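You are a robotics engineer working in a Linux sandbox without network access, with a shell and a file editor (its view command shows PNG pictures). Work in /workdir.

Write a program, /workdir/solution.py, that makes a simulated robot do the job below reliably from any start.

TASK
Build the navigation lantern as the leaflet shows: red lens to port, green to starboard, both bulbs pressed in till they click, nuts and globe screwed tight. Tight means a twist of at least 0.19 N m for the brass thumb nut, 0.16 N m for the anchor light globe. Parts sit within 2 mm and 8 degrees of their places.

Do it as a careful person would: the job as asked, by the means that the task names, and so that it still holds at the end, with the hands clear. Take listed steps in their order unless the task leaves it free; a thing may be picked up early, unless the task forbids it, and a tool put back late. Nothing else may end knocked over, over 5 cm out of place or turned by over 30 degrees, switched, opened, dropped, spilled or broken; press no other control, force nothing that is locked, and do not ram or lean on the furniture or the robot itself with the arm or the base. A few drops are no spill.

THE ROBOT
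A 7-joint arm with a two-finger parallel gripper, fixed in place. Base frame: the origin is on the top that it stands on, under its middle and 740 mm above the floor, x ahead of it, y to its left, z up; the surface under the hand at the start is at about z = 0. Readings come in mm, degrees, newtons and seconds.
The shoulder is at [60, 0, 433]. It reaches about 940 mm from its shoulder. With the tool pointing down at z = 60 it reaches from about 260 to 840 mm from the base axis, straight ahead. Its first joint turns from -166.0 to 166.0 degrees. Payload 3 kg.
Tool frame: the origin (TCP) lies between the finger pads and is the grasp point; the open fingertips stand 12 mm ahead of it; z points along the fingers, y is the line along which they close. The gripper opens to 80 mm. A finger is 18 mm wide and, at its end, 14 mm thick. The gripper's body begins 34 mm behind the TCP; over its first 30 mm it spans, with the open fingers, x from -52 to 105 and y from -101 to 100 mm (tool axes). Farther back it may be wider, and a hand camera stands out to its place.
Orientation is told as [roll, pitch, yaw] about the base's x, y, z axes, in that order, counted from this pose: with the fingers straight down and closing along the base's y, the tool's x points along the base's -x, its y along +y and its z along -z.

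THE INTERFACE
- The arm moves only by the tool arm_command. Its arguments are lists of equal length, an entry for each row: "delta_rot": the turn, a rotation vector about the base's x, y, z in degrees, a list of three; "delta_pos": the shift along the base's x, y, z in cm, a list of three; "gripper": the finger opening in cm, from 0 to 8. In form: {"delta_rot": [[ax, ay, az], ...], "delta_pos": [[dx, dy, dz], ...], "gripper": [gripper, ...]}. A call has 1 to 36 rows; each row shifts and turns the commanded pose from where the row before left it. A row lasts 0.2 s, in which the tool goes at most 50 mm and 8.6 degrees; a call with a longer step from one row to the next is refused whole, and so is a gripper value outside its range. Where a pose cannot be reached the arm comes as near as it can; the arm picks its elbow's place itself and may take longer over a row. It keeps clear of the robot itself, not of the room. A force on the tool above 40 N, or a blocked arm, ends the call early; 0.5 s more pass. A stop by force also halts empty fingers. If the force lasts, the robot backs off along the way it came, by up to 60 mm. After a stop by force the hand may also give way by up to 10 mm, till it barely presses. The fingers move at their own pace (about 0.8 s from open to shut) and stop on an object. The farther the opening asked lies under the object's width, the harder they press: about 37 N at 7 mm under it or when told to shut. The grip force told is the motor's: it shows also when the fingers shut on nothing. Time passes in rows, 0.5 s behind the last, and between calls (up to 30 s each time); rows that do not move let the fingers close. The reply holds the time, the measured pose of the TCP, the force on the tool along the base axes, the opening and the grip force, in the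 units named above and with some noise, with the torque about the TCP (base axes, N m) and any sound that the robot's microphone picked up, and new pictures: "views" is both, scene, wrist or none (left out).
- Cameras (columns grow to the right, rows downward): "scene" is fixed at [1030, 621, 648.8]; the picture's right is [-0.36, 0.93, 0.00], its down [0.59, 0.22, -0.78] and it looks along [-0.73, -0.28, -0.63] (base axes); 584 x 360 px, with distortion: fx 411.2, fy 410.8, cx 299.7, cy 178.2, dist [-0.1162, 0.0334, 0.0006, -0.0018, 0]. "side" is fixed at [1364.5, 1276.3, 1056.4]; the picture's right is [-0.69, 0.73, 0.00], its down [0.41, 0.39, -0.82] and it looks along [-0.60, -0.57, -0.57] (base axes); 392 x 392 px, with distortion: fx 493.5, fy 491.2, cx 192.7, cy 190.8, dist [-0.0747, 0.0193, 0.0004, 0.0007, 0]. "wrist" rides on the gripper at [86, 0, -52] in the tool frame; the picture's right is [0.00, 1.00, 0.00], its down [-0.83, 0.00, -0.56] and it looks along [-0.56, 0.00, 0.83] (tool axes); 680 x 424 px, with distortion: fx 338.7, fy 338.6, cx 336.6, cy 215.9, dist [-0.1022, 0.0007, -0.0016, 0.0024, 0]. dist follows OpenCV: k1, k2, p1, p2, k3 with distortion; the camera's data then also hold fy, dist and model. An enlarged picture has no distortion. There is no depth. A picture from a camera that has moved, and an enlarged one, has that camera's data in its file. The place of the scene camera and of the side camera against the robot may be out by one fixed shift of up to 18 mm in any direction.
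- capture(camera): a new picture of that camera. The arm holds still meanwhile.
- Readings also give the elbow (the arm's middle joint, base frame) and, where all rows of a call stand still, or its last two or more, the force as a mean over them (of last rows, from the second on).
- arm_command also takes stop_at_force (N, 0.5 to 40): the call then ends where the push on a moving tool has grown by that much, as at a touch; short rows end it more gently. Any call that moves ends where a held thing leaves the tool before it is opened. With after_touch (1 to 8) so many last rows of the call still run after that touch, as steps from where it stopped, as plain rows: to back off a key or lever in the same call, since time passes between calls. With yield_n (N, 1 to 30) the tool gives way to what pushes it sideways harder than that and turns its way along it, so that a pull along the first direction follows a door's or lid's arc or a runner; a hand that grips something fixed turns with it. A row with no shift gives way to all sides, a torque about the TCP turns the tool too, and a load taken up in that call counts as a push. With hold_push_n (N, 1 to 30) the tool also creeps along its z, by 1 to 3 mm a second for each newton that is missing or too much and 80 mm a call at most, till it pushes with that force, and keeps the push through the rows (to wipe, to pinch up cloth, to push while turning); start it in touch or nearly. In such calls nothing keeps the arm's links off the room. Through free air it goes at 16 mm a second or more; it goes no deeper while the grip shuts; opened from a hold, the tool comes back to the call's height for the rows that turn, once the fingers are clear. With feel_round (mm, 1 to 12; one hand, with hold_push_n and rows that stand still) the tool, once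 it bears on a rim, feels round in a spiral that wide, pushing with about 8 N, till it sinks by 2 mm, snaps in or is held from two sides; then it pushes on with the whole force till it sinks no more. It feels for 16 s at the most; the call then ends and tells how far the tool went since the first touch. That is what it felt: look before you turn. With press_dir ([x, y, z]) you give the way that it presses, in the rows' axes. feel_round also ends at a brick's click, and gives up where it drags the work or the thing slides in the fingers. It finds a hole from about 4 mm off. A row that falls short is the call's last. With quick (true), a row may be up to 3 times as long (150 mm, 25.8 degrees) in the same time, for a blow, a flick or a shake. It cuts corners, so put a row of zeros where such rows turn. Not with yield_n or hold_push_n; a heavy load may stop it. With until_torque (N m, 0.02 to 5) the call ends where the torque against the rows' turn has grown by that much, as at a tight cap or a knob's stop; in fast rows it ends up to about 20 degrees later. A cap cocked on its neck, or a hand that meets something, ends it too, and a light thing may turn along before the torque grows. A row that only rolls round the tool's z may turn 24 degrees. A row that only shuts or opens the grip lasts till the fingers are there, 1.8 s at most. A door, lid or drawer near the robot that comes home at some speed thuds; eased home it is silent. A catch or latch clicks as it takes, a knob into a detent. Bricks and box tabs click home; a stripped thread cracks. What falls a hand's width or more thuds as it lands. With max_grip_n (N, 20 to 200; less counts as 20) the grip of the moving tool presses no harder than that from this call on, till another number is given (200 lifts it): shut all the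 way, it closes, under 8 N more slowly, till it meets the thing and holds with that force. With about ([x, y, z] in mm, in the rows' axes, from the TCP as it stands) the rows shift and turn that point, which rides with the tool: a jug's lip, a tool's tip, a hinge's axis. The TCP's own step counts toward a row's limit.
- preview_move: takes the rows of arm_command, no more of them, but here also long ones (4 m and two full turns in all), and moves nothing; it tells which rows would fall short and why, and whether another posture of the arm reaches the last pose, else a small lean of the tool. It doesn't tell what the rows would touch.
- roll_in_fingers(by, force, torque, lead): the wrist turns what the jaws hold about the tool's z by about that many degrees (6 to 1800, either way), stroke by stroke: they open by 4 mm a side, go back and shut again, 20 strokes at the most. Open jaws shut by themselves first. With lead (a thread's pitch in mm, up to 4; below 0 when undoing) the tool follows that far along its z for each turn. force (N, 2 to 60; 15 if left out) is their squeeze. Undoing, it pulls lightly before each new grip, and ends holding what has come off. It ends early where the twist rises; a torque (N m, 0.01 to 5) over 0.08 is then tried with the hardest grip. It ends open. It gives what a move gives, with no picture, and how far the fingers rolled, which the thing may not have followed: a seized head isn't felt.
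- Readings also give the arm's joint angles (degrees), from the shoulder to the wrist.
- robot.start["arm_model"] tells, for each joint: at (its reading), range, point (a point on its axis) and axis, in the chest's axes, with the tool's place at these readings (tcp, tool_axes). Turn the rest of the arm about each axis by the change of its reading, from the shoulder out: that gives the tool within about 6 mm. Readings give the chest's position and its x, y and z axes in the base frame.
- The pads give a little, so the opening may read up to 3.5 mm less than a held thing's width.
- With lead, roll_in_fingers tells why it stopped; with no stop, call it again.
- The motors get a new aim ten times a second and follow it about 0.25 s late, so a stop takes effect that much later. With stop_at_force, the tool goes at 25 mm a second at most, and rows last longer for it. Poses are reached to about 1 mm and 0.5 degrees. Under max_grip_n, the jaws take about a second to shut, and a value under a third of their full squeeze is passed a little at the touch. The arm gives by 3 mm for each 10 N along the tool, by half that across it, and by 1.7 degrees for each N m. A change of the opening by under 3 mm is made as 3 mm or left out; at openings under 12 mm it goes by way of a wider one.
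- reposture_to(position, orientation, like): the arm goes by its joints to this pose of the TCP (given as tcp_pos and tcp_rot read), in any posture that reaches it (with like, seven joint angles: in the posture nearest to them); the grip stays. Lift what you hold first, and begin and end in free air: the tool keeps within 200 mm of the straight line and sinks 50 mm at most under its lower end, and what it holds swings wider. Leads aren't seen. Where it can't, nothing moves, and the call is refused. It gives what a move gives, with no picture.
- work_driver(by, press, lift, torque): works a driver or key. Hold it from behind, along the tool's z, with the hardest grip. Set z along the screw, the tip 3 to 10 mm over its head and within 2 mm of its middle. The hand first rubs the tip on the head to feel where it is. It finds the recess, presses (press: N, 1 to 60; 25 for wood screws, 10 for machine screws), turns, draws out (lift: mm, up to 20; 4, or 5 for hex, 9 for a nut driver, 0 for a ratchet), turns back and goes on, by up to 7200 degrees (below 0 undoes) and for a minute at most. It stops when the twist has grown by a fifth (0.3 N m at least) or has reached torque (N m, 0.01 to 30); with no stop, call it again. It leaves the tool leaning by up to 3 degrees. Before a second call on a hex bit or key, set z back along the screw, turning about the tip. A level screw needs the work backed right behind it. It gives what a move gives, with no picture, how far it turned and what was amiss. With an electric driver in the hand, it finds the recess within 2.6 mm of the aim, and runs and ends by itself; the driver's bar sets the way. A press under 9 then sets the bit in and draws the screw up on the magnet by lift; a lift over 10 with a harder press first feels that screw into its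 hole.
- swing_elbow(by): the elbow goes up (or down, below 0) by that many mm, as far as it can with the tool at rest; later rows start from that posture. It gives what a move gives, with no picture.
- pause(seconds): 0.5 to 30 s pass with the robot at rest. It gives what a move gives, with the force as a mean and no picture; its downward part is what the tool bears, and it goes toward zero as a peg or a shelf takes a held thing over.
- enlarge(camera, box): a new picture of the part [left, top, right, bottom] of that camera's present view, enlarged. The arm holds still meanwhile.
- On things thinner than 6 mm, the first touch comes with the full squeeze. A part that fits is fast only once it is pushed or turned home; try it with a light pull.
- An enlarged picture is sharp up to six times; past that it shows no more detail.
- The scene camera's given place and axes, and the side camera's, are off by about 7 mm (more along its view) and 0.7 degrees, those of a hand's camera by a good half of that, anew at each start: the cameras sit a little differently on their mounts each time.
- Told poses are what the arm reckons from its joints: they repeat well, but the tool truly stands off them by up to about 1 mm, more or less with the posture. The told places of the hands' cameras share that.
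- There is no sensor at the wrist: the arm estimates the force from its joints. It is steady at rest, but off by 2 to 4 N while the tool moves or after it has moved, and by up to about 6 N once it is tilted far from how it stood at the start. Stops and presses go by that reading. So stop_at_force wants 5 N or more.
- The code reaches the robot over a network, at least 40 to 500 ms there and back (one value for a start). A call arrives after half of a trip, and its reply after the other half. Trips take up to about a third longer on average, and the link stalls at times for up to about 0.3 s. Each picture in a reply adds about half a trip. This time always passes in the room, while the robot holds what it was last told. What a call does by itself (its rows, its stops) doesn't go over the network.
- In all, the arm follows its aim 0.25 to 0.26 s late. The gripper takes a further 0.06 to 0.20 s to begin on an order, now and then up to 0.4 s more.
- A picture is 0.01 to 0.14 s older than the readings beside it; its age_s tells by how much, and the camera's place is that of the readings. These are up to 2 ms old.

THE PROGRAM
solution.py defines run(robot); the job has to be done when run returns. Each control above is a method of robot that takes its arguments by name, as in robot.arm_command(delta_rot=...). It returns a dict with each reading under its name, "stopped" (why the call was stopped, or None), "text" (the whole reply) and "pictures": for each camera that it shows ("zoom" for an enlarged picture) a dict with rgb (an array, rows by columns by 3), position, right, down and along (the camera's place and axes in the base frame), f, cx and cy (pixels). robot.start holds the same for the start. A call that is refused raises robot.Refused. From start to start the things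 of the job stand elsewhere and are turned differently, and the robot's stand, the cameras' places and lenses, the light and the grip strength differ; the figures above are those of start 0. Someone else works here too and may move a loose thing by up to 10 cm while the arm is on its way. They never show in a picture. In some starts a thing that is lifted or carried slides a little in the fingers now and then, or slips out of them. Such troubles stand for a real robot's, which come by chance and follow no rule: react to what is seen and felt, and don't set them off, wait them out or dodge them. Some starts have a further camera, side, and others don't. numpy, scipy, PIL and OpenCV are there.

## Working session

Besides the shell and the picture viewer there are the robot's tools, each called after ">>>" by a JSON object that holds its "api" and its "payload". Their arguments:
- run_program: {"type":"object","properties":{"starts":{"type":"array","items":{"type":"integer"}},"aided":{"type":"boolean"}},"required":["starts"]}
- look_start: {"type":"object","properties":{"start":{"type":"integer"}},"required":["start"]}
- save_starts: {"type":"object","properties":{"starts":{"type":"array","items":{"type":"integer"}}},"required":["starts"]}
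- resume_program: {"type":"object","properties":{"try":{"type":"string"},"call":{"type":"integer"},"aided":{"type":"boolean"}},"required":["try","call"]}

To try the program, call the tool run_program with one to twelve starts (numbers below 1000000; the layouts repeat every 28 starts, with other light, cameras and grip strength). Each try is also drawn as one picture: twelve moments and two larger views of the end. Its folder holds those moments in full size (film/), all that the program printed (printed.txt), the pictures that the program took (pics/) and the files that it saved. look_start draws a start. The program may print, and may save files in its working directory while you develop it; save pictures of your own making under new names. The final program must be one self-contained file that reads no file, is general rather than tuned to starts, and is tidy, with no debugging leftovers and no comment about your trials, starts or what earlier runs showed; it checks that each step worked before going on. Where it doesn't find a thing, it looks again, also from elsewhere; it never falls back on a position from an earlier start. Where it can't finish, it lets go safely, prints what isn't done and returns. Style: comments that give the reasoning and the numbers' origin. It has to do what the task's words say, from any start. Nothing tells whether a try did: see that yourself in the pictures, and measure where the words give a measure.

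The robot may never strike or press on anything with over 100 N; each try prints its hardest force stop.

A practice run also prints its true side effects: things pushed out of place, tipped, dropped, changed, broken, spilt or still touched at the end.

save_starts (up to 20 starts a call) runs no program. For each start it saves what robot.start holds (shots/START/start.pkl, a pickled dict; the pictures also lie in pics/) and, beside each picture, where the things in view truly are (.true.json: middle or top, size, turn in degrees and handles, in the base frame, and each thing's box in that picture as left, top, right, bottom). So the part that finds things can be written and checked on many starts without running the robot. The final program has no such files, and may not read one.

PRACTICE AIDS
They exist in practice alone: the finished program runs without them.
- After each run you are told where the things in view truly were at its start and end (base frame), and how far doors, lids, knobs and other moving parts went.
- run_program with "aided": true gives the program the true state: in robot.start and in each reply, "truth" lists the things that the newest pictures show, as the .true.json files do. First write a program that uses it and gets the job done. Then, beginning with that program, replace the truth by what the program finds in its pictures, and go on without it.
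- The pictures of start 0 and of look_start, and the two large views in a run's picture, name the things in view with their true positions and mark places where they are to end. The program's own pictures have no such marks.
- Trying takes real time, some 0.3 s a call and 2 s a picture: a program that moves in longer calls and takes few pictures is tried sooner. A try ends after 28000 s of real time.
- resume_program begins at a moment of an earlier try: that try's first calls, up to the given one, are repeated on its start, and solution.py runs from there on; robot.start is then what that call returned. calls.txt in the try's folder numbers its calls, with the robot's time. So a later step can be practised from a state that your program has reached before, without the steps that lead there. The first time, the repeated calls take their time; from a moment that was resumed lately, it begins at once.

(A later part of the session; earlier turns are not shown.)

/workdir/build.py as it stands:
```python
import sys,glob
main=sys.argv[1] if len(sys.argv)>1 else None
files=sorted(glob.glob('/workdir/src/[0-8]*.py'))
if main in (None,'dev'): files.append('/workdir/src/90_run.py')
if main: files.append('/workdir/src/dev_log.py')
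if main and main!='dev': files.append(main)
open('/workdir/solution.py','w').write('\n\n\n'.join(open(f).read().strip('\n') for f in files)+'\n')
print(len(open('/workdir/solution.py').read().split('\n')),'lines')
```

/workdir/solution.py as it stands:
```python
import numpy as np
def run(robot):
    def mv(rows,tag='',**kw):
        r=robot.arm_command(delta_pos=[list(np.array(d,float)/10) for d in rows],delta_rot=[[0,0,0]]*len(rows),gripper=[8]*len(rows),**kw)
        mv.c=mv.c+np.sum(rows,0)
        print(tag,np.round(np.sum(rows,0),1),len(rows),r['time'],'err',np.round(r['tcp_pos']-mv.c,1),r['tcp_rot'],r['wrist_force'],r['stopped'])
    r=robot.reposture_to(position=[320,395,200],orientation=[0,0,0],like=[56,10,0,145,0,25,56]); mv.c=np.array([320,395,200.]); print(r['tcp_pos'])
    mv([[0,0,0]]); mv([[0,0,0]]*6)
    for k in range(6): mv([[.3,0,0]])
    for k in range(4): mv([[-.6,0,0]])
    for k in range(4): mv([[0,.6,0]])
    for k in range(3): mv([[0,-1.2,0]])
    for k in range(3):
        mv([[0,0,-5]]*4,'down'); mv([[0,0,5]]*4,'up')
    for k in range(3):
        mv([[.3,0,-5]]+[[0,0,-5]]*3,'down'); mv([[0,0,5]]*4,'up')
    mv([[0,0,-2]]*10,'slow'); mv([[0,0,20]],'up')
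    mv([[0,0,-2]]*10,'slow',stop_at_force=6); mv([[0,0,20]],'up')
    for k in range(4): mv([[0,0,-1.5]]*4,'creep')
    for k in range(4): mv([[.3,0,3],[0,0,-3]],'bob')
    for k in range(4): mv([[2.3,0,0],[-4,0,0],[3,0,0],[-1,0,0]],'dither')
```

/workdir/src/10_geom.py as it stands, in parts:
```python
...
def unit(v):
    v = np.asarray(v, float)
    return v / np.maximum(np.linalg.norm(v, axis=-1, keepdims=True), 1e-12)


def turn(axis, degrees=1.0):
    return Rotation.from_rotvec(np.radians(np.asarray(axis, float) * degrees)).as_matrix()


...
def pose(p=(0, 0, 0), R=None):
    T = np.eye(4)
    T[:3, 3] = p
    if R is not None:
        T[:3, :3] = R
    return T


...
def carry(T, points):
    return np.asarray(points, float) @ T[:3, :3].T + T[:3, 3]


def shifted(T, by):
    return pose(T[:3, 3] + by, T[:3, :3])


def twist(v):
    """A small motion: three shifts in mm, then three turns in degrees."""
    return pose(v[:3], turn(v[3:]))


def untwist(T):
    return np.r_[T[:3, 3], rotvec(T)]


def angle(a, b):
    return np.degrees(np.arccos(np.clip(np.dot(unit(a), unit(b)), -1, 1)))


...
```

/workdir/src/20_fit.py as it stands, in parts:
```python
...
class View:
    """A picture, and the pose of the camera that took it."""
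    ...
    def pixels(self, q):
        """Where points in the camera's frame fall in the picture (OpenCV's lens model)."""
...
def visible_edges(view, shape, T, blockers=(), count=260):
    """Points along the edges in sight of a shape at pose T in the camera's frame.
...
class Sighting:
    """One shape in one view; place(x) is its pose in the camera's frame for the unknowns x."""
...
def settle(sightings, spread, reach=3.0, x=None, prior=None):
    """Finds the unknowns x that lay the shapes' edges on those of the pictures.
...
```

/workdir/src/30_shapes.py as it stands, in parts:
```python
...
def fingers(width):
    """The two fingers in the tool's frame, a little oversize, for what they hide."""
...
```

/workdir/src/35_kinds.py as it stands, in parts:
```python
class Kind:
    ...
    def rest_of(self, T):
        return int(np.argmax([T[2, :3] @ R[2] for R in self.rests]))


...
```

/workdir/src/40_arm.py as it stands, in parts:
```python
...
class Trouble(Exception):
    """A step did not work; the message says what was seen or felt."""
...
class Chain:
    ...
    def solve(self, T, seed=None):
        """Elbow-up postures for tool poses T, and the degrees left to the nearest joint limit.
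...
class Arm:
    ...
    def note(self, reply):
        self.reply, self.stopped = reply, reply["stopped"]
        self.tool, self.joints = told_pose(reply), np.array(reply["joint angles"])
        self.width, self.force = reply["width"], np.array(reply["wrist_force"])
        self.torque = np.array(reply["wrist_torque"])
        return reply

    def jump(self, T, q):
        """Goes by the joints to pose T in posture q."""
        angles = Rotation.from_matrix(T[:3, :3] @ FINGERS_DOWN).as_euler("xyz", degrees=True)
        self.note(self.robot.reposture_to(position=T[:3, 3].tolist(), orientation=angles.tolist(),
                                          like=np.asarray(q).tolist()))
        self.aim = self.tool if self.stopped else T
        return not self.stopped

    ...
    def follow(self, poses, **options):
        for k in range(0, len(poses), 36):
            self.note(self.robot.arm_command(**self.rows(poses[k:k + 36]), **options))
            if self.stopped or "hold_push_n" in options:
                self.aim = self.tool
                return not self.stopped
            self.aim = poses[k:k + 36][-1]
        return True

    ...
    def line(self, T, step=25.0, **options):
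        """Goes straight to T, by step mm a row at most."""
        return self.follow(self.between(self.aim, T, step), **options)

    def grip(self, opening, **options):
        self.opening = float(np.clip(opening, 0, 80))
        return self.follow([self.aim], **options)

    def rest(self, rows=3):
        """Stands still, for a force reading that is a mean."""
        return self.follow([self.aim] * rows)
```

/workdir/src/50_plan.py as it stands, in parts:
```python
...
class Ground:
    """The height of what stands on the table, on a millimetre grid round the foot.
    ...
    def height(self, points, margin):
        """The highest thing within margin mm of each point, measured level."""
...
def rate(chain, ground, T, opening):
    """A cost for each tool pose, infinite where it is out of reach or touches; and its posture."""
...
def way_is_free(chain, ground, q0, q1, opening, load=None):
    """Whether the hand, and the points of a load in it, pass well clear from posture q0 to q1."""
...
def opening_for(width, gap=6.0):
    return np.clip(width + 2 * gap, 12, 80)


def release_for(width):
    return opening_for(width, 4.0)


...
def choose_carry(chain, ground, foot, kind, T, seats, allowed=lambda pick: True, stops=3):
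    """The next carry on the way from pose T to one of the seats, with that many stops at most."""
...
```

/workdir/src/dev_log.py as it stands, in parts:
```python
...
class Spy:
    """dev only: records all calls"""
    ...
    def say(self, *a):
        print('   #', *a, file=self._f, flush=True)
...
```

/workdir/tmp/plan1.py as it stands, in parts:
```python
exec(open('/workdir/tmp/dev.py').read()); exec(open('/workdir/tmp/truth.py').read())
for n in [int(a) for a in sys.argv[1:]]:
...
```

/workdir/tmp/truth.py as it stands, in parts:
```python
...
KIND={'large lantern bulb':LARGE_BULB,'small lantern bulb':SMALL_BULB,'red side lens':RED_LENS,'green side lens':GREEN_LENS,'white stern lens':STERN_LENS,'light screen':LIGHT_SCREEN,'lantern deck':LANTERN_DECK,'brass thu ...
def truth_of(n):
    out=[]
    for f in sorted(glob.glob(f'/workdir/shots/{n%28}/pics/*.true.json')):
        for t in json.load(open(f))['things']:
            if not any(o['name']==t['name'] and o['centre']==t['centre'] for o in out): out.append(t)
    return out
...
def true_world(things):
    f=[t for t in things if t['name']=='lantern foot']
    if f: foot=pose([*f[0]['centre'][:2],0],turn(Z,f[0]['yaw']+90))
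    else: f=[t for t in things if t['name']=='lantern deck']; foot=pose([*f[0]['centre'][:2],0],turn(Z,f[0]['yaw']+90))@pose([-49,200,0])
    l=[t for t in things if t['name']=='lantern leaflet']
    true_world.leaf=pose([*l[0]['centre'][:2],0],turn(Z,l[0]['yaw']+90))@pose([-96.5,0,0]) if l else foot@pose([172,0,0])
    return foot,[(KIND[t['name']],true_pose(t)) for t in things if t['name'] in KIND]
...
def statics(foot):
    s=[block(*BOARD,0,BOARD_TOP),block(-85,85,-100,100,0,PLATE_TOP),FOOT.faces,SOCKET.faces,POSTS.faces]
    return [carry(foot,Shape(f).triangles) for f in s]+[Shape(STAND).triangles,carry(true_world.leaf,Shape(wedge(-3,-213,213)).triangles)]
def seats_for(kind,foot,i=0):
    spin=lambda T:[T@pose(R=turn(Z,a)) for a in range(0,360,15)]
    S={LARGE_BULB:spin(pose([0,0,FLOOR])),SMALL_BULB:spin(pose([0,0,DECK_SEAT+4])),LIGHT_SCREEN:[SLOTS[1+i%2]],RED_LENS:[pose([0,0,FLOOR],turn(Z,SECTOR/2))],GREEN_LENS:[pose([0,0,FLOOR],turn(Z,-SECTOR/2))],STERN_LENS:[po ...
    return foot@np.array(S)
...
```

```bash
cd /workdir && cat > src/60_bench.py <<'EOF'
# ---------------------------------------------------------------------------------------------
# Getting about and looking
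# ---------------------------------------------------------------------------------------------

class Part:
    def __init__(self, kind, T):
        self.kind, self.T, self.mounted = kind, T, False

    def middle(self):
        return carry(self.T, self.kind.shape.middle)


def about(point, v):
    """The small motion v with its turn about this point."""
    return pose(point) @ twist(v) @ pose(-np.asarray(point))


class Bench:
    """What is known of the table, with the means to move over it and to look at it."""

    def __init__(self, robot):
        self.robot, self.arm = robot, Arm(robot)
        self.chain = self.arm.chain
        self.wide = View(robot.start["pictures"]["wrist"])
        self.on_tool = inv(self.arm.tool) @ self.wide.told
        self.mount = pose()  # how the hand's camera truly sits, against its told place
        self.foot, self.fixed, self.parts = None, [], []

    def ground(self, without=None):
        loose = [carry(p.T, p.kind.shape.triangles) for p in self.parts if p is not without]
        return Ground(self.foot, self.fixed + loose)

    def travel(self, T, q, ground, load=None):
        """Goes to T: up as far as it takes to pass over everything, across, and down."""
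        arm = self.arm
        for z in min(arm.aim[2, 3], T[2, 3]) + np.arange(0, 450, 15):
            A, B = (shifted(U, Z * max(0, z - U[2, 3])) for U in (arm.aim, T))
            (qa, qb), room = self.chain.solve([A, B], [arm.joints * (1, 1, 0, 1, 1, 1, 1), q])
            if room[1] > 0 and way_is_free(self.chain, ground, qa, qb, arm.width, load):
                break
        else:
            raise Trouble("no free way to the next pose")
        if A[2, 3] > arm.aim[2, 3] + 1 and not arm.line(A, 35):
            raise Trouble(f"stopped while rising: {arm.stopped}")
        if not arm.jump(B, qb) or B[2, 3] > T[2, 3] + 1 and not arm.line(T, 35):
            raise Trouble(f"stopped on the way: {arm.stopped}")

    def look(self, points=None):
        """An enlarged picture from the hand, of all that it sees or round these points."""
        box = np.r_[0, 0, self.wide.size]
        if points is not None:
            uv = self.wide.pixels(carry(inv(self.arm.tool @ self.on_tool @ self.mount), points))
            half = self.wide.size / 2 * np.clip((np.ptp(uv, axis=0) / self.wide.size).max(), 0.2, 1)
            middle = np.clip((uv.min(0) + uv.max(0)) / 2, half, self.wide.size - half)
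            box = np.r_[middle - half, middle + half]
        reply = self.robot.enlarge(camera="wrist", box=box.round().astype(int).tolist())
        view = View(reply["pictures"]["zoom"], self.arm.tool, self.arm.width)
        view.camera = view.told @ self.mount
        return view

    def hand_in(self, view):
        """The fingers as something that hides what lies behind them."""
        return fingers(view.width), inv(self.on_tool @ self.mount)

    def viewpoints(self, ground, target, distance, leans=(0, 15, 34)):
        """Tool poses that aim the camera at the target, with their costs and postures."""
        camera = self.on_tool @ self.mount
        turns = [turn(Z, yaw) @ FINGERS_DOWN @ turn(Y, lean) @ turn(X, roll)
                 for yaw in range(0, 360, 15) for lean in leans for roll in (0, -20, 20)]
        T = np.array([pose(target - R @ carry(camera, [0, 0, distance]), R) for R in turns])
        cost, q = rate(self.chain, ground, shifted_all(T, -20 * Z), 80)
        q, room = self.chain.solve(T, q)
        eyes = (T @ camera)[:, :3, 3]
        sight = target + unit(eyes - target)[:, None] * np.arange(45, distance, 5)[:, None]
        cost += 3 * (ground.height(sight, 7) > sight[..., 2]).any(1)
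        cost += np.abs(q - self.arm.joints).max(1) / 60
        return T, np.where(room > 2, cost, np.inf), q

    def foot_sightings(self, view, place, blockers=()):
        """The foot's plate and labels in a view; place(x) is the foot in the camera's frame."""
        here = inv(view.camera) @ self.foot
        blockers = [self.hand_in(view), (FOOT, here), (POSTS, here), *blockers]
        return [Sighting(view, shape, place, blockers) for shape in (PLATE, LABELS)]

    def calibrate(self, views, reach):
        """Finds the foot and the camera's true seat on the hand together, from several sides."""
        foot = self.foot
        sightings = [s for v in views for s in self.foot_sightings(
            v, lambda x, v=v: inv(v.told @ twist(x[:6])) @ foot @ twist(x[6:]))]
        # The camera is off by about 4 mm and 0.4 degrees; the foot stands flat on the table.
        x = settle(sightings, [5, 5, 5, 0.6, 0.6, 0.6, 20, 20, 0.7, 0.05, 0.05, 5], reach,
                   np.r_[untwist(self.mount), np.zeros(6)],
                   lambda x: np.array([(foot @ twist(x[6:]))[2, 3] / 0.5]))
        self.mount, self.foot = twist(x[:6]), foot @ twist(x[6:])
        for v in views:
            v.camera = v.told @ self.mount
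        return np.average([s.support for s in sightings], weights=[s.seen for s in sightings])

    def fit(self, views, shape, T, spread, reach, blockers=(), prior=None):
        """A shape's pose near T in these views, and the share of its outline that they bear out.

        spread is in the base's axes; blockers are shapes, with their poses, that may hide it.
        """
        middle = carry(T, shape.middle)
        sightings = [Sighting(v, shape, lambda x, v=v: inv(v.camera) @ about(middle, x) @ T,
                              [self.hand_in(v)] + [(s, inv(v.camera) @ U) for s, U in blockers])
                     for v in views]
        x = settle(sightings, spread, reach, prior=prior and (lambda x: prior(about(middle, x) @ T)))
        seen = sum(s.seen for s in sightings)
        return about(middle, x) @ T, sum(s.support * s.seen for s in sightings) / max(seen, 60)


def shifted_all(T, by):
    T = T.copy()
    T[:, :3, 3] += by
    return T
EOF
cat > tmp/t1.py <<'EOF'
START=20
import os,json
exec(open('/workdir/tmp/truth.py').read())
def save(b,name):
    st=dict(mount=b.mount,foot=b.foot,fixed=b.fixed,parts=[(p.kind.name,p.T,p.mounted) for p in b.parts],on_tool=b.on_tool,aim=b.arm.aim,opening=b.arm.opening)
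    pickle.dump(st,open(f'/workdir/tmp/st_{name}.pkl','wb')); print('saved',name,'call',b.robot.n); b.robot.say('STATE',name)
def load(robot,name):
    s0=pickle.load(open(f'/workdir/shots/{START}/start.pkl','rb')); now=robot.start; robot.start=s0
    b=Bench(robot); b.arm.note(now); st=pickle.load(open(f'/workdir/tmp/st_{name}.pkl','rb')); K={k.name:k for k in KIND.values()}
    b.mount,b.foot,b.fixed,b.on_tool,b.arm.aim,b.arm.opening=[st[k] for k in('mount','foot','fixed','on_tool','aim','opening')]
    for n,T,m in st['parts']: p=Part(K[n],T); p.mounted=m; b.parts.append(p)
    return b
def setup(robot):
    b=Bench(robot); b.foot,parts=true_world(truth_of(START)); b.parts=[Part(*p) for p in parts]; b.fixed=statics(b.foot)
    g=b.ground(); views=[]; used=[]
    for leans,d in (((34,),260),((0,),220),((0,),220),((0,),220)):
        T,c,q=b.viewpoints(g,carry(b.foot,[0,0,30]),d,leans)
        for u in used: c=c+10*(np.array([angle(t[:3,1],u[:3,1]) for t in T])<70)
        i=c.argmin(); used.append(T[i]); b.travel(T[i],q[i],g); views.append(b.look())
    print('cal',b.calibrate(views,12),untwist(b.mount),untwist(b.foot)); b.fixed=statics(b.foot)
    return b
def others(b,part): return [(p.kind.shape,p.T) for p in b.parts if p is not part and np.linalg.norm(p.middle()-part.middle())<130]+[(FOOT,b.foot),(POSTS,b.foot)]
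def snap(b,v,items,name):
    snap.n=getattr(snap,'n',0)+1
    cv2.imwrite('o%02d_%s.png'%(snap.n,name),overlay(v,[(s,inv(v.camera)@T) for s,T in items]))
def overlay(view,items,gam=0.6):
    im=(255*(view.rgb/255.)**gam).astype(np.uint8)[...,::-1].copy()
    for shape,Tc in items:
        P,al,rim=visible_edges(view,shape,Tc,count=300)
        for (u,v),r in zip(view.pixels(carry(Tc,P)),rim): im[int(round(v)),int(round(u))]=(0,0,255) if r else (255,255,0)
    return im
def take(b,part,seats):
    arm=b.arm; kind=part.kind
    g=b.ground(part); m=choose_carry(b.chain,g,b.foot,kind,part.T,seats)
    hover=shifted(part.T@m.grasp,[0,0,55]); q=b.chain.solve(hover,m.pick_q)[0][0]
    b.travel(hover,q,b.ground()); arm.grip(opening_for(m.width))
    v=b.look(carry(part.T,kind.shape.middle)+np.array([[a,c,0] for a in(-45,45) for c in (-45,45)]))
    T,sup=b.fit([v],kind.shape,part.T,[3,3,.4,.05,.05,.01 if kind.turned and kind.rest_of(part.T)==0 else 5],4,others(b,part))
    print(kind.name,'pick fit %.2f'%sup,untwist(T@inv(part.T))[3:],(T-part.T)[:3,3],'w',m.width,'final',m.final); snap(b,v,[(kind.shape,T)],'pick')
    part.T=T; tool=T@m.grasp
    arm.line(shifted(tool,[0,0,25])); arm.line(tool,6,stop_at_force=8)
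    arm.grip(0,max_grip_n=30); arm.rest(2)
    arm.line(shifted(tool,[0,0,30]),15)
    return m,g
def inhand(b,part,G,v,bl=()):
    T0=v.told@inv(b.on_tool)@inv(G); R=T0[:3,:3]@G[:3,:3]; tool=T0@G
    sh=part.kind.shape
    s=Sighting(v,sh,lambda x: inv(v.camera)@tool@twist(x)@inv(G),[b.hand_in(v)]+[(s,inv(v.camera)@U) for s,U in bl])
    x=settle([s],[2,.5,1,.3,2,.01 if part.kind.turned and G[2,2]<-.99 else 1],3)
    print('  in hand %.2f'%s.support,x)
    return tool@twist(x)@inv(G)
def put(b,part,m,g):
    arm=b.arm; kind=part.kind; load=carry(inv(m.grasp),kind.cloud[::4])
    tool=m.target@m.grasp
    top=max(g.height(carry(m.target,kind.cloud),14).max(),m.target[2,3]+5) if m.final else m.target[2,3]
    rise=top+14-m.target[2,3]
    hover=shifted(tool,[0,0,rise]); b.travel(hover,b.chain.solve(hover,m.put_q)[0][0],g,load)
    v=b.look(); T=inhand(b,part,m.grasp,v); target=m.target; items=[(kind.shape,T)]
    if m.final:
        S=b.foot_sightings(v,lambda x: inv(v.camera)@b.foot@twist(x),[(kind.shape,inv(v.camera)@T)]+[(p.kind.shape,inv(v.camera)@p.T) for p in b.parts if p.mounted])
        x=settle(S,[1,1,.7,.1,.1,.2],2.5); F=b.foot@twist(x); print('  foot',x,[round(float(s.support),2) for s in S],[s.seen for s in S])
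        target=F@inv(b.foot)@target; items+=[(PLATE,F),(LABELS,F),(POSTS,F),(SOCKET,F)]
    snap(b,v,items,'hand')
    G=inv(T)@arm.tool
    if kind.turned and kind.rest_of(target)==0:
        R=(arm.aim@inv(G))[:3,:3]; a=np.cross(R[:,2],Z); target=pose(target[:3,3],turn(unit(a),angle(R[:,2],Z))@R)
    return target,G
def settle_at(arm,T):
    for k in range(4):
        arm.line(T,15); e=(arm.tool-T)[:3,3]
        if np.hypot(*e[:2])<.25: break
        arm.line(shifted(T,[0,0,4]))
    print('  settled',k,e)
def mount(b,kind,i=0,down=None):
    arm=b.arm; part=[p for p in b.parts if p.kind is kind and not p.mounted][0]; seats=seats_for(kind,b.foot,i)
    for _ in range(4):
        m,g=take(b,part,seats); target,G=put(b,part,m,g); tool=target@G
        if m.final: break
        arm.line(shifted(tool,[0,0,6])); arm.line(shifted(tool,[0,0,-3]),1.5,stop_at_force=5); print('  set down',arm.stopped,(arm.tool-tool)[:3,3],arm.force)
        arm.rest(); arm.grip(release_for(m.width)); arm.line(shifted(arm.aim,[0,0,40]),15); part.T=target
    arm.line(pose([*tool[:2,3],arm.aim[2,3]],tool[:3,:3]))
    part.T=target; part.mounted=True
    return part,m,tool
def push(b,m,tool,entry,force=10,over=3):
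    arm=b.arm
    settle_at(arm,shifted(tool,[0,0,entry+2]))
    arm.line(shifted(tool,[0,0,-over]),1.5,stop_at_force=force); print('  push',arm.stopped,(arm.tool-tool)[:3,3],arm.force)
    arm.rest(); print('  rest',(arm.tool-tool)[:3,3],arm.force)
def leave(b,m):
    arm=b.arm; arm.grip(release_for(m.width)); arm.line(shifted(arm.aim,[0,0,45]),15)
EOF
cat > tmp/t1a.py <<'EOF'
exec(open('/workdir/tmp/t1.py').read())
def run(robot):
    robot=Spy(robot); b=setup(robot); arm=b.arm; save(b,'cal')
    part,m,tool=mount(b,LARGE_BULB); push(b,m,tool,11,8)
    for k in range(12):
        arm.line(shifted(arm.aim,[0,0,-1.5])); arm.rest(); print('  step',(arm.tool-tool)[2,3].round(1),arm.force,arm.stopped,[k for k in arm.reply if 'sound' in k or 'heard' in k])
        if arm.force[2]>30 or arm.stopped: break
    arm.line(shifted(arm.tool,[0,0,0.5])); arm.aim=arm.aim
    leave(b,m); b.look(); save(b,'bulb')
    for i,kind in enumerate([LIGHT_SCREEN,LIGHT_SCREEN,RED_LENS,GREEN_LENS,STERN_LENS]):
        part,m,tool=mount(b,kind,i); push(b,m,tool,6); leave(b,m)
    b.look(); save(b,'lens')
EOF
python build.py tmp/t1a.py
```

```text
1009 lines
```

>>> {"api": "run_program", "payload": {"starts": [20]}}

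```text
start 20: the program ran to its end; ended at 322 s after 202 calls; force stops 0; side effects: none; picture: runs/008_start20/film.png
truly, at the start (base frame, mm): light screen middle [487.0, 392.0, 32.0], turned 1.0 degrees; light screen middle [529.0, 314.0, 32.0], turned 148.0 degrees; red side lens middle [766.0, 305.0, 32.0], turned -76.0 degrees; white stern lens middle [658.0, 351.0, 32.0], turned -19.0 degrees; green side lens middle [622.0, 233.0, 32.0], turned 101.0 degrees; lantern deck middle [195.0, 231.0, 18.0], turned 180.0 degrees; large lantern bulb middle [325.0, 155.0, 21.0], turned -9.0 degrees; small lantern bulb middle [103.0, 454.0, 18.0], turned 70.0 degrees; brass thumb nut middle [263.0, 356.0, 17.0], turned -61.0 degrees; brass thumb nut middle [170.0, 431.0, 17.0], turned -96.0 degrees; brass thumb nut middle [32.0, 417.0, 17.0], turned 162.0 degrees; anchor light globe middle [4.0, 291.0, 37.0], turned 94.0 degrees
truly, at the end (base frame, mm): light screen middle [424.0, 292.0, 68.0], turned 24.0 degrees; light screen middle [366.0, 292.0, 68.0], turned 157.0 degrees; red side lens middle [423.0, 263.0, 68.0], turned -33.0 degrees; white stern lens middle [394.0, 310.0, 68.0], turned 90.0 degrees; green side lens middle [369.0, 261.0, 68.0], turned -146.0 degrees; lantern deck middle [195.0, 232.0, 18.0], turned 180.0 degrees; large lantern bulb middle [328.0, 176.0, 21.0], turned 82.0 degrees; small lantern bulb middle [105.0, 454.0, 18.0], turned -19.0 degrees; brass thumb nut middle [263.0, 356.0, 17.0], turned -61.0 degrees; brass thumb nut middle [170.0, 431.0, 17.0], turned -96.0 degrees; brass thumb nut middle [32.0, 417.0, 17.0], turned 162.0 degrees; anchor light globe middle [4.0, 291.0, 37.0], turned 94.0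 degrees; lantern foot middle [395.0, 280.0, 58.0], turned 180.0 degrees; lantern kit board middle [395.0, 305.0, 9.0], turned 180.0 degrees; lantern leaflet middle [417.0, 15.0, 133.0], turned 180.0 degrees; instrument board middle [565.0, 500.0, -211.0], turned 180.0 degrees
truly, parts that move: blue mailer right front ear turns from 90 (shut) to 0 (open) degrees: -0 at the start, -0 to -0 on the way, -0 at the end; blue mailer front wall turns from 90 (shut) to 0 (open) degrees: 0 at the start, 0 to 0 on the way, 0 at the end; blue mailer left front ear turns from 90 (shut) to 0 (open) degrees: -0 at the start, -0 to -0 on the way, -0 at the end
tep -5.6 [-4.4 -3.3 13.8] None []
  step -6.1 [-4.2 -3.1 15.7] None []
  step -6.3 [-5.  -3.6 18.2] None []
  step -6.5 [-4.5 -5.5 20.7] None []
  step -6.8 [-5.2 -5.9 23.8] None []
  step -6.8 [-0.6  0.6  0.7] None []
  step -6.7 [-0.9 -0.7  4.5] None []
  step -6.6 [-1.2 -1.3  9.2] None []
saved bulb call 93
screen pick fit 0.91 [0.08 0.04 0.35] [ 0.33  0.41 -0.37] w 5 final True
  in hand 0.77 [-1.46 -0.06  1.86 -0.3   4.12  0.17]
  foot [-0.38  0.67  0.36 -0.03  0.03  0.04] [1.0, 0.92] [438, 520]
  settled 0 [ 0.03 -0.19 -0.13]
  push None [ 1.03  0.31 -2.23] [2.7 1.7 1.2]
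  rest [ 1.03  0.21 -2.33] [2.9 1.9 1.2]
screen pick fit 0.94 [ 0.   -0.07  0.12] [ 1.97  0.1  -0.81] w 5 final True
  in hand 0.84 [ 2.25  0.09 -1.38 -0.33  1.33  0.02]
  foot [-0.15  0.38 -0.38 -0.15 -0.02 -0.01] [1.0, 1.0] [411, 520]
  settled 3 [-0.12 -0.03 -0.37]
  push stopped in row 5: the force on the tool changed by as much as was asked; the commanded pose now lies on the row's line, as far along as the tool got [0.08 0.07 5.93] [ 0.9 -0.7  1. ]
  rest [0.08 0.07 5.93] [ 0.7 -0.6  0.2]
red lens pick fit 1.00 [0.11 0.03 0.45] [0.4  0.9  0.68] w 4.5 final True
  in hand 0.96 [ 0.72 -0.29 -0.63  0.49  0.08 -0.56]
  foot [-0.47  0.63 -0.12 -0.21  0.1  -0.01] [1.0, 0.96] [400, 246]
  settled 0 [ 0.    0.12 -0.42]
  push stopped in row 6: the force on the tool changed by as much as was asked; the commanded pose now lies on the row's line, as far along as the tool got [-0.4  -0.08  5.18] [-0.9 -0.7  0.6]
  rest [-0.4   0.02  5.28] [-1.  -0.4  0.2]
green lens pick fit 0.99 [ 0.07  0.02 -0.01] [1.6  0.65 0.02] w 4.5 final True
  in hand 0.94 [ 1.03  0.26 -0.85 -0.43 -0.11 -0.31]
  foot [-0.45 -0.08 -0.19  0.05  0.07  0.5 ] [1.0, 0.98] [413, 271]
  settled 0 [ 0.   -0.23 -0.38]
  push stopped in row 6: the force on the tool changed by as much as was asked; the commanded pose now lies on the row's line, as far along as the tool got [ 1.3  -0.03  5.02] [0.7 1.2 0. ]
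  rest [ 0.5  -0.13  5.42] [ 2.8  0.5 -0.1]
stern lens pick fit 1.00 [0.04 0.09 0.2 ] [0.98 0.47 0.75] w 4.5 final True
  in hand 0.96 [ 0.44 -0.24 -0.48  0.69  0.3  -0.05]
  foot [-0.14  0.1  -0.04 -0.03  0.02  0.08] [1.0, 1.0] [390, 418]
  settled 3 [-0.03  0.42 -0.45]
  push stopped in row 11: the force on the tool changed by as much as was asked; the commanded pose now lies on the row's line, as far along as the tool got [ 0.67  0.02 -0.55] [-1.  -0.5  0.8]
  rest [ 0.67  0.02 -0.55] [-1.  -0.8  0.1]
saved lens call 202
```

```bash
cd /workdir && head -22 runs/008_start20/printed.txt | cut -c1-200; sed -n 12,100p runs/008_start20/trace.txt | cut -c1-250 | sed 's/arm_command/ac/; s/; the commanded.*//' | awk 'NR<=58 || NR>70' ; ls runs/008_start20/
```

```text
cal 0.9945420690049076 [ 1.84  2.53 -0.67 -0.26 -0.05  0.28] [395.73 280.33  -0.56   0.11   0.16 -90.06]
saved cal call 8
large bulb pick fit 0.26 [-0.    0.    2.96] [-0.9  -2.45 -0.12] w 24 final False
  in hand 0.25 [-0.75  0.06 -0.25  0.01 -2.08  0.67]
  set down stopped in row 7: the force on the tool changed by as much as was asked; the commanded pose now lies on the row's line, as far along as the tool got [ 0.43  0.26 -1.32] [0.4 1.3 0.6]
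large bulb pick fit 0.00 [0.   0.   0.77] [ 0.94 -0.66 -0.02] w 24 final False
  in hand 0.39 [-3.1   1.58 -0.85 -0.19  1.13  1.09]
  set down None [ 0.25  0.22 -2.67] [ 0.5 -2.4 -0.5]
large bulb pick fit 0.00 [ 0. -0. -0.] [2.99 0.36 0.02] w 24 final True
  in hand 0.46 [-0.04  1.62  0.4  -0.25  1.04  0.  ]
  foot [ 0.11  0.3  -0.72 -0.15 -0.12  0.05] [1.0, 1.0] [397, 520]
  settled 1 [-0.06 -0.01 -0.56]
  push None [-0.06  0.09 -3.96] [-0.1  0.3 -1. ]
  rest [ 0.04  0.19 -3.86] [-0.1  0.1 -0.9]
  step -4.4 [-1.2 -0.5  1.8] None []
  step -4.5 [-1.9 -1.2  3.9] None []
  step -4.9 [-1.3 -1.   7.2] None []
  step -5.2 [-2.7 -2.2 11.4] None []
  step -5.6 [-4.4 -3.3 13.8] None []
  step -6.1 [-4.2 -3.1 15.7] None []
  step -6.3 [-5.  -3.6 18.2] None []
  step -6.5 [-4.5 -5.5 20.7] None []
11 ac {n: 1,d: [0.0,0.0,0.0],r: [0.0,0.0,0.0],g: 36.0} -> t19 p[323.0,144.1,78.6] r[0.0,-10.0,-99.0] F[0.8,-0.7,-0.1] M[0.15,0.05,0.03] w36.0 g0.1  mean force: [0.82, -0.65, -0.23]
12 enlarge {camera: wrist,box: [133,46,497,274]} ->   1.73 times; it has an f, cx and cy of its own
13 ac {n: 2,d: [0.7,-2.7,-30.1],r: [-0.0,0.0,3.0],g: 36.0} -> t20 p[324.5,141.3,48.6] r[0.0,-10.0,-96.0] F[0.0,-1.1,-0.5] M[0.22,-0.13,0.15] w36.0 g0.0  
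14 ac {n: 5,d: [0.0,0.0,-25.0],r: [0.0,0.0,-0.0],g: 36.0,stop_at_force: 8} -> t22 p[323.7,141.0,23.7] r[-0.1,-10.0,-96.0] F[-0.1,-0.8,-0.9] M[0.09,-0.21,0.13] w36.0 g0.0  
15 ac {n: 1,d: [0.0,0.0,0.0],r: [0.0,0.0,0.0],g: 0.0,max_grip_n: 30} -> t24 p[323.6,141.0,23.7] r[-0.1,-10.0,-96.0] F[0.1,-0.7,-1.1] M[0.08,-0.2,0.12] w0.0 g6.3  mean force: [-0.05, -0.69, -0.94]
16 ac {n: 2,d: [0.0,0.0,0.0],r: [0.0,0.0,0.0],g: 0.0} -> t26 p[323.7,141.0,23.7] r[0.0,-10.0,-96.0] F[0.1,-0.7,-0.9] M[0.09,-0.19,0.13] w0.0 g5.8  mean force: [-0.01, -0.7, -0.96]
17 ac {n: 3,d: [0.0,0.0,30.0],r: [0.0,0.0,0.0],g: 0.0} -> t27 p[323.8,141.6,53.6] r[0.0,-10.0,-96.0] F[1.0,-0.6,-1.2] M[0.02,-0.04,0.11] w0.0 g6.1  
18 ac {n: 6,d: [0.0,0.0,178.9],r: [0.0,0.0,0.0],g: 0.0} -> t32 p[324.2,141.0,232.7] r[0.1,-10.0,-95.9] F[2.0,0.3,1.4] M[0.06,0.16,0.01] w0.0 g6.5  
19 reposture_to {position: [146.8,350.6,232.6],orientation: [-0.0,-10.0,0.0]} -> t40 p[146.7,350.8,232.5] r[-0.1,-9.9,0.2] F[0.2,-0.9,0.1] M[0.14,-0.01,0.0] w0.0 g6.1  
20 ac {n: 6,d: [0.0,0.0,-195.0],r: [0.0,0.0,0.0],g: 0.0} -> t42 p[147.6,350.7,38.0] r[-0.1,-9.9,0.2] F[0.6,-0.2,1.2] M[-0.07,0.0,0.08] w0.0 g6.2  
21 enlarge {camera: wrist,box: [0,0,680,424]} ->   0.73 times; it has an f, cx and cy of its own
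22 ac {n: 1,d: [-0.0,0.3,-7.4],r: [-0.1,2.1,0.7],g: 0.0} -> t44 p[147.0,350.4,30.4] r[-0.1,-8.0,0.8] F[0.4,1.1,1.1] M[-0.14,-0.03,0.1] w0.0 g5.9  
23 ac {n: 7,d: [0.0,0.0,-9.0],r: [-0.0,0.0,-0.0],g: 0.0,stop_at_force: 5} -> t46 p[147.2,351.2,22.9] r[-0.1,-8.0,0.7] F[0.4,1.3,0.6] M[-0.12,-0.13,-0.03] w0.0 g6.0 stopped in row 7: the force on the tool changed by as much as was asked; the 
24 ac {n: 3,d: [0.0,0.0,0.0],r: [0.0,0.0,0.0],g: 0.0} -> t48 p[147.1,351.3,22.9] r[-0.1,-8.0,0.7] F[0.7,1.1,0.9] M[-0.12,-0.12,-0.03] w0.0 g5.8  mean force: [0.78, 1.21, 0.94]
25 ac {n: 1,d: [0.0,0.0,0.0],r: [0.0,0.0,0.0],g: 32.0} -> t49 p[147.1,351.3,22.9] r[-0.1,-8.0,0.7] F[0.1,-1.1,1.0] M[0.0,-0.15,0.19] w32.0 g0.0  mean force: [0.44, -0.41, 1.39]
26 ac {n: 3,d: [0.0,0.0,40.0],r: [0.0,0.0,0.0],g: 32.0} -> t51 p[146.7,350.8,63.1] r[-0.1,-8.0,0.7] F[1.1,1.7,-1.0] M[-0.08,0.0,0.06] w32.0 g0.0  
27 ac {n: 1,d: [0.0,0.0,30.0],r: [0.0,0.0,0.0],g: 32.0} -> t52 p[147.0,350.4,92.9] r[-0.1,-8.0,0.8] F[0.3,-0.3,0.1] M[0.11,-0.06,-0.02] w32.0 g0.1  
28 reposture_to {position: [146.8,350.6,92.9],orientation: [-0.0,50.0,-0.0]} -> t55 p[146.5,350.8,93.1] r[0.1,50.0,0.3] F[1.2,-1.0,-1.0] M[0.42,0.26,0.14] w32.0 g0.0  
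29 ac {n: 1,d: [0.0,0.0,-12.9],r: [0.0,0.0,0.0],g: 32.0} -> t56 p[146.8,351.1,79.8] r[0.0,50.0,0.2] F[1.4,-2.1,0.3] M[0.46,0.17,-0.02] w32.0 g0.0  
30 ac {n: 1,d: [0.0,0.0,0.0],r: [0.0,0.0,0.0],g: 36.0} -> t58 p[146.9,351.0,79.8] r[0.0,49.9,0.2] F[1.3,-2.1,0.1] M[0.47,0.18,-0.01] w36.0 g0.0  mean force: [1.33, -2.11, 0.19]
31 enlarge {camera: wrist,box: [173,217,494,417]} ->   1.95 times; it has an f, cx and cy of its own
32 ac {n: 2,d: [0.9,-0.2,-30.0],r: [0.0,0.0,0.8],g: 36.0} -> t60 p[148.2,349.8,49.8] r[0.1,50.0,0.8] F[0.4,-1.0,-0.2] M[0.35,0.16,0.21] w36.0 g0.1  
33 ac {n: 5,d: [0.0,0.0,-25.0],r: [-0.0,0.0,-0.0],g: 36.0,stop_at_force: 8} -> t62 p[147.7,350.5,24.9] r[0.1,49.9,0.8] F[0.9,-0.6,1.3] M[0.31,-0.01,0.22] w36.0 g0.1  
34 ac {n: 1,d: [0.0,0.0,0.0],r: [0.0,0.0,0.0],g: 0.0,max_grip_n: 30} -> t64 p[147.7,350.5,25.0] r[0.1,49.9,0.8] F[0.8,-0.8,1.5] M[0.32,-0.02,0.21] w0.0 g21.2  mean force: [0.92, -0.69, 1.36]
35 ac {n: 2,d: [0.0,0.0,0.0],r: [0.0,0.0,0.0],g: 0.0} -> t65 p[147.7,350.5,25.0] r[0.1,49.9,0.8] F[1.0,-0.6,1.2] M[0.32,0.01,0.21] w0.0 g21.2  mean force: [0.92, -0.65, 1.37]
36 ac {n: 3,d: [0.0,0.0,30.0],r: [0.0,0.0,0.0],g: 0.0} -> t66 p[147.8,349.9,54.8] r[0.1,49.8,0.8] F[1.1,-1.7,-0.2] M[0.25,0.06,-0.02] w0.0 g21.0  
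37 ac {n: 2,d: [0.0,0.0,43.8],r: [0.0,0.0,0.0],g: 0.0} -> t68 p[148.1,350.3,98.7] r[0.1,49.8,0.7] F[0.7,-0.1,-0.7] M[0.28,0.2,0.16] w0.0 g20.4  
38 reposture_to {position: [139.8,352.0,98.8],orientation: [0.0,-40.0,-160.0]} -> t73 p[139.8,352.3,98.5] r[0.2,-40.1,-160.0] F[2.6,-0.7,-1.1] M[0.27,0.31,0.21] w0.0 g21.3  
39 ac {n: 2,d: [0.0,0.0,-45.0],r: [0.0,0.0,0.0],g: 0.0} -> t74 p[139.6,352.6,53.9] r[0.3,-40.2,-160.1] F[0.2,-2.7,-0.3] M[0.49,-0.03,-0.03] w0.0 g21.1  
40 enlarge {camera: wrist,box: [0,0,680,424]} ->   0.73 times; it has an f, cx and cy of its own
41 ac {n: 1,d: [-0.9,2.1,-10.4],r: [0.3,1.2,-0.0],g: 0.0} -> t76 p[139.1,354.2,43.5] r[-0.7,-41.0,-159.5] F[0.7,-1.2,-0.6] M[0.33,0.19,0.15] w0.0 g21.2  
42 ac {n: 7,d: [0.0,0.0,-9.0],r: [-0.0,0.0,-0.0],g: 0.0,stop_at_force: 5} -> t78 p[139.2,354.4,34.7] r[-0.6,-40.8,-159.5] F[0.5,-2.4,-0.5] M[0.43,0.2,0.07] w0.0 g21.3  
43 ac {n: 3,d: [0.0,0.0,0.0],r: [0.0,0.0,0.0],g: 0.0} -> t79 p[139.1,354.3,34.7] r[-0.6,-40.9,-159.5] F[0.2,-2.5,0.3] M[0.45,0.11,0.05] w0.0 g21.2  mean force: [0.3, -2.39, 0.26]
44 ac {n: 1,d: [0.0,0.0,0.0],r: [0.0,0.0,0.0],g: 32.0} -> t81 p[139.0,354.5,34.4] r[-0.6,-40.7,-159.6] F[-0.5,-3.3,0.9] M[0.55,0.04,0.01] w32.0 g0.2  mean force: [-0.39, -2.99, 0.91]
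45 ac {n: 3,d: [0.0,0.0,40.0],r: [0.0,0.0,0.0],g: 32.0} -> t82 p[138.8,353.7,74.1] r[-0.7,-40.8,-159.5] F[0.1,-3.1,-0.8] M[0.45,0.14,0.0] w32.0 g0.0  
46 ac {n: 1,d: [0.0,0.0,30.0],r: [0.0,0.0,0.0],g: 32.0} -> t84 p[138.9,353.9,104.6] r[-0.7,-40.8,-159.6] F[1.4,-1.1,-0.6] M[0.47,0.16,-0.03] w32.0 g0.1  
47 reposture_to {position: [135.8,350.6,104.4],orientation: [-0.0,-0.0,4.2]} -> t90 p[135.7,350.3,104.1] r[-0.2,0.1,4.3] F[-1.2,-1.1,0.7] M[0.17,0.02,0.07] w32.0 g0.0  
48 ac {n: 1,d: [0.0,0.0,-9.6],r: [0.0,0.0,0.0],g: 32.0} -> t91 p[135.5,350.6,94.5] r[-0.2,0.1,4.4] F[0.5,0.6,0.7] M[0.0,0.09,0.09] w32.0 g0.1  
49 ac {n: 1,d: [0.0,0.0,0.0],r: [0.0,0.0,0.0],g: 36.0} -> t93 p[135.5,350.5,94.5] r[-0.2,0.1,4.4] F[0.4,0.6,0.6] M[0.0,0.09,0.09] w36.0 g0.1  mean force: [0.35, 0.65, 0.64]
50 enlarge {camera: wrist,box: [191,111,489,297]} ->   2.21 times; it has an f, cx and cy of its own
51 ac {n: 2,d: [3.0,0.4,-30.0],r: [0.0,-0.0,-0.0],g: 36.0} -> t95 p[139.0,351.2,64.6] r[-0.2,0.1,4.4] F[-0.4,-0.1,-0.2] M[-0.09,-0.13,0.25] w36.0 g0.1  
52 ac {n: 5,d: [0.0,0.0,-25.0],r: [-0.0,0.0,0.0],g: 36.0,stop_at_force: 8} -> t97 p[139.0,351.4,39.5] r[-0.2,0.1,4.4] F[-0.5,-0.4,1.1] M[0.13,-0.13,0.12] w36.0 g0.0  
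53 ac {n: 1,d: [0.0,0.0,0.0],r: [0.0,0.0,0.0],g: 0.0,max_grip_n: 30} -> t99 p[138.6,350.9,39.5] r[-0.2,0.0,4.4] F[0.1,-0.3,0.1] M[0.12,-0.03,0.13] w0.0 g20.5  mean force: [-0.25, -0.37, 0.47]
54 ac {n: 2,d: [0.0,0.0,0.0],r: [0.0,0.0,0.0],g: 0.0} -> t100 p[138.6,350.9,39.5] r[-0.2,0.0,4.4] F[-0.1,-0.4,0.1] M[0.13,-0.06,0.13] w0.0 g21.2  mean force: [-0.03, -0.4, 0.16]
55 ac {n: 3,d: [0.0,0.0,30.0],r: [0.0,0.0,0.0],g: 0.0} -> t102 p[138.6,350.5,70.2] r[-0.1,0.0,4.4] F[-0.9,0.7,-0.2] M[0.07,-0.09,0.15] w0.0 g21.3  
56 ac {n: 3,d: [0.0,0.0,90.0],r: [0.0,0.0,0.0],g: 0.0} -> t103 p[138.6,350.7,159.8] r[0.0,-0.1,4.2] F[0.2,-1.8,-0.4] M[0.26,-0.1,0.13] w0.0 g20.9  
57 reposture_to {position: [395.8,280.1,159.8],orientation: [0.1,0.2,-60.1]} -> t105 p[396.2,280.2,159.7] r[-0.1,0.0,-60.0] F[0.7,0.3,-0.7] M[0.08,0.06,-0.09] w0.0 g20.4  
58 ac {n: 1,d: [0.0,0.0,-22.4],r: [0.0,0.0,0.0],g: 0.0} -> t106 p[395.7,279.4,137.5] r[0.0,0.0,-59.8] F[0.6,0.3,1.8] M[0.01,-0.1,0.28] w0.0 g20.8  
59 enlarge {camera: wrist,box: [0,0,680,424]} ->   0.73 times; it has an f, cx and cy of its own
60 ac {n: 1,d: [-1.1,-1.3,0.0],r: [-1.1,-0.5,0.0],g: 0.0} -> t108 p[394.8,278.8,137.6] r[-0.3,-1.1,-59.9] F[-0.1,-0.5,1.1] M[0.25,-0.15,0.16] w0.0 g21.1  
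61 ac {n: 4,d: [0.0,0.0,-47.2],r: [0.0,0.0,-0.0],g: 0.0} -> t110 p[394.4,278.9,90.3] r[-0.2,-1.1,-59.9] F[0.6,1.5,0.4] M[-0.11,0.01,-0.07] w0.0 g21.3  
62 ac {n: 1,d: [0.0,0.0,4.0],r: [-0.0,0.0,0.0],g: 0.0} -> t111 p[394.5,278.8,94.0] r[-0.2,-1.1,-59.9] F[1.4,0.0,0.1] M[-0.03,0.03,0.04] w0.0 g21.1  
63 ac {n: 1,d: [0.0,0.0,-4.0],r: [0.0,0.0,0.0],g: 0.0} -> t112 p[394.6,278.8,89.6] r[-0.3,-1.1,-59.9] F[1.2,-0.6,0.2] M[0.1,-0.01,0.05] w0.0 g20.6  
64 ac {n: 11,d: [0.0,0.0,-16.0],r: [0.0,0.0,0.0],g: 0.0,stop_at_force: 8} -> t115 p[394.6,278.9,73.2] r[-0.3,-1.1,-59.9] F[-0.1,0.3,-1.0] M[-0.01,0.06,0.1] w0.0 g21.2  
65 ac {n: 3,d: [0.0,0.0,0.0],r: [0.0,0.0,0.0],g: 0.0} -> t116 p[394.7,279.0,73.3] r[-0.2,-1.1,-59.9] F[-0.1,0.1,-0.9] M[0.01,0.06,0.11] w0.0 g20.9  mean force: [-0.11, 0.09, -0.9]
66 ac {n: 1,d: [0.0,0.0,-1.5],r: [0.0,0.0,0.0],g: 0.0} -> t117 p[394.8,279.0,72.8] r[0.0,-1.1,-59.9] F[-1.2,-0.5,1.5] M[0.06,-0.16,0.12] w0.0 g20.9  
67 ac {n: 3,d: [0.0,0.0,0.0],r: [0.0,0.0,0.0],g: 0.0} -> t119 p[394.8,279.0,72.8] r[0.1,-1.1,-59.9] F[-1.2,-0.5,1.8] M[0.08,-0.19,0.09] w0.0 g21.1  mean force: [-0.94, -0.53, 1.84]
68 ac {n: 1,d: [0.0,0.0,-1.5],r: [0.0,0.0,0.0],g: 0.0} -> t120 p[395.1,279.1,72.7] r[0.4,-1.1,-59.9] F[-2.0,-1.3,3.9] M[0.15,-0.32,0.07] w0.0 g21.3  
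81 ac {n: 3,d: [0.0,0.0,0.0],r: [0.0,0.0,0.0],g: 0.0} -> t137 p[396.2,280.2,70.7] r[2.5,-1.1,-60.1] F[-4.5,-5.5,20.7] M[0.67,-1.18,0.01] w0.0 g20.9  mean force: [-4.47, -5.68, 20.7]
82 ac {n: 1,d: [0.0,0.0,-1.5],r: [0.0,0.0,0.0],g: 0.0} -> t138 p[396.4,280.2,70.4] r[2.8,-1.2,-60.1] F[-5.5,-3.7,22.8] M[0.62,-1.29,0.02] w0.0 g21.0  
83 ac {n: 3,d: [0.0,0.0,0.0],r: [0.0,0.0,0.0],g: 0.0} -> t139 p[396.4,280.2,70.4] r[2.8,-1.2,-60.1] F[-5.2,-5.9,23.8] M[0.7,-1.32,0.08] w0.0 g21.2  mean force: [-5.43, -3.65, 22.8]
84 ac {n: 1,d: [0.0,0.0,-1.5],r: [0.0,0.0,0.0],g: 0.0} -> t140 p[396.5,280.3,70.4] r[2.9,-1.1,-60.1] F[-9.8,-6.8,33.5] M[0.87,-1.8,-0.13] w0.0 g20.9  
85 ac {n: 3,d: [0.0,0.0,0.0],r: [0.0,0.0,0.0],g: 0.0} -> t142 p[396.4,280.2,70.4] r[2.9,-1.1,-60.1] F[-0.6,0.6,0.7] M[0.01,0.02,0.18] w0.0 g0.1  mean force: [-0.67, 0.43, 0.96]
86 ac {n: 1,d: [0.0,0.0,-1.5],r: [0.0,0.0,0.0],g: 0.0} -> t143 p[396.6,280.3,70.4] r[2.9,-1.1,-60.1] F[-1.6,-0.7,6.8] M[-0.02,0.1,0.2] w0.0 g0.8  
87 ac {n: 3,d: [0.0,0.0,0.0],r: [0.0,0.0,0.0],g: 0.0} -> t145 p[396.9,280.4,70.5] r[2.9,-1.1,-60.1] F[-0.9,-0.7,4.5] M[0.05,0.07,0.21] w0.0 g0.3  mean force: [-1.36, -0.81, 5.7]
88 ac {n: 1,d: [0.0,0.0,-1.5],r: [0.0,0.0,0.0],g: 0.0} -> t146 p[397.2,280.6,70.5] r[3.0,-1.1,-60.1] F[-2.0,-1.9,9.3] M[0.03,0.13,0.19] w0.3 g1.3  
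89 ac {n: 3,d: [0.0,0.0,0.0],r: [0.0,0.0,0.0],g: 0.0} -> t147 p[397.3,280.7,70.6] r[3.0,-1.0,-60.1] F[-1.2,-1.3,9.2] M[0.05,0.18,0.13] w0.0 g0.8  mean force: [-1.33, -1.56, 8.53]
90 ac {n: 1,d: [2.6,1.9,14.9],r: [1.6,-2.7,0.0],g: 0.0} -> t148 p[399.2,281.9,82.5] r[5.9,-0.9,-60.2] F[0.4,-0.6,0.6] M[-0.05,0.11,-0.04] w0.0 g0.1  
91 ac {n: 1,d: [0.0,0.0,0.0],r: [0.0,0.0,0.0],g: 32.0} -> t150 p[398.9,282.4,82.2] r[5.9,-1.0,-60.2] F[0.3,-0.4,0.6] M[-0.07,0.11,-0.02] w32.0 g0.1  mean force: [0.22, -0.33, 0.51]
92 ac {n: 4,d: [0.0,0.0,45.0],r: [0.0,0.0,0.0],g: 32.0} -> t152 p[398.7,282.0,127.2] r[5.9,-1.0,-60.2] F[0.5,0.1,-0.5] M[-0.07,0.04,-0.06] w32.0 g0.1  
93 enlarge {camera: wrist,box: [0,0,680,424]} ->   0.73 times; it has an f, cx and cy of its own
   # STATE bulb
94 ac {n: 1,d: [0.0,0.0,14.9],r: [0.0,0.0,0.0],g: 32.0} -> t153 p[398.4,281.6,141.4] r[5.9,-1.0,-60.2] F[0.0,-0.6,0.5] M[0.08,0.03,0.12] w32.0 g0.1  
95 reposture_to {position: [484.5,392.0,131.0],orientation: [0.0,0.0,-179.0]} -> t160 p[484.8,392.0,130.8] r[0.0,-0.2,-179.1] F[0.3,-0.2,-0.3] M[0.19,-0.08,0.03] w32.0 g0.1  
96 ac {n: 1,d: [0.0,0.0,-30.0],r: [0.0,0.0,0.0],g: 32.0} -> t161 p[485.2,392.1,102.0] r[0.0,-0.2,-179.2] F[-0.8,-1.0,0.3] M[0.19,-0.14,0.04] w32.0 g0.0  
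97 ac {n: 1,d: [0.0,0.0,0.0],r: [0.0,0.0,0.0],g: 17.0} -> t162 p[484.5,391.8,101.4] r[0.1,-0.2,-179.1] F[-0.6,-0.1,-0.4] M[0.04,-0.07,0.08] w17.0 g0.1  mean force: [-0.65, -0.25, -0.06]
98 enlarge {camera: wrist,box: [191,107,474,283]} ->   2.33 times; it has an f, cx and cy of its own
calls.txt
film
film.png
log.pkl
o01_pick.png
o02_hand.png
o03_pick.png
o04_hand.png
o05_pick.png
o06_hand.png
o07_pick.png
o08_hand.png
o09_pick.png
o10_hand.png
o11_pick.png
o12_hand.png
o13_pick.png
o14_hand.png
o15_pick.png
o16_hand.png
pics
printed.txt
solution.py
trace.txt
```

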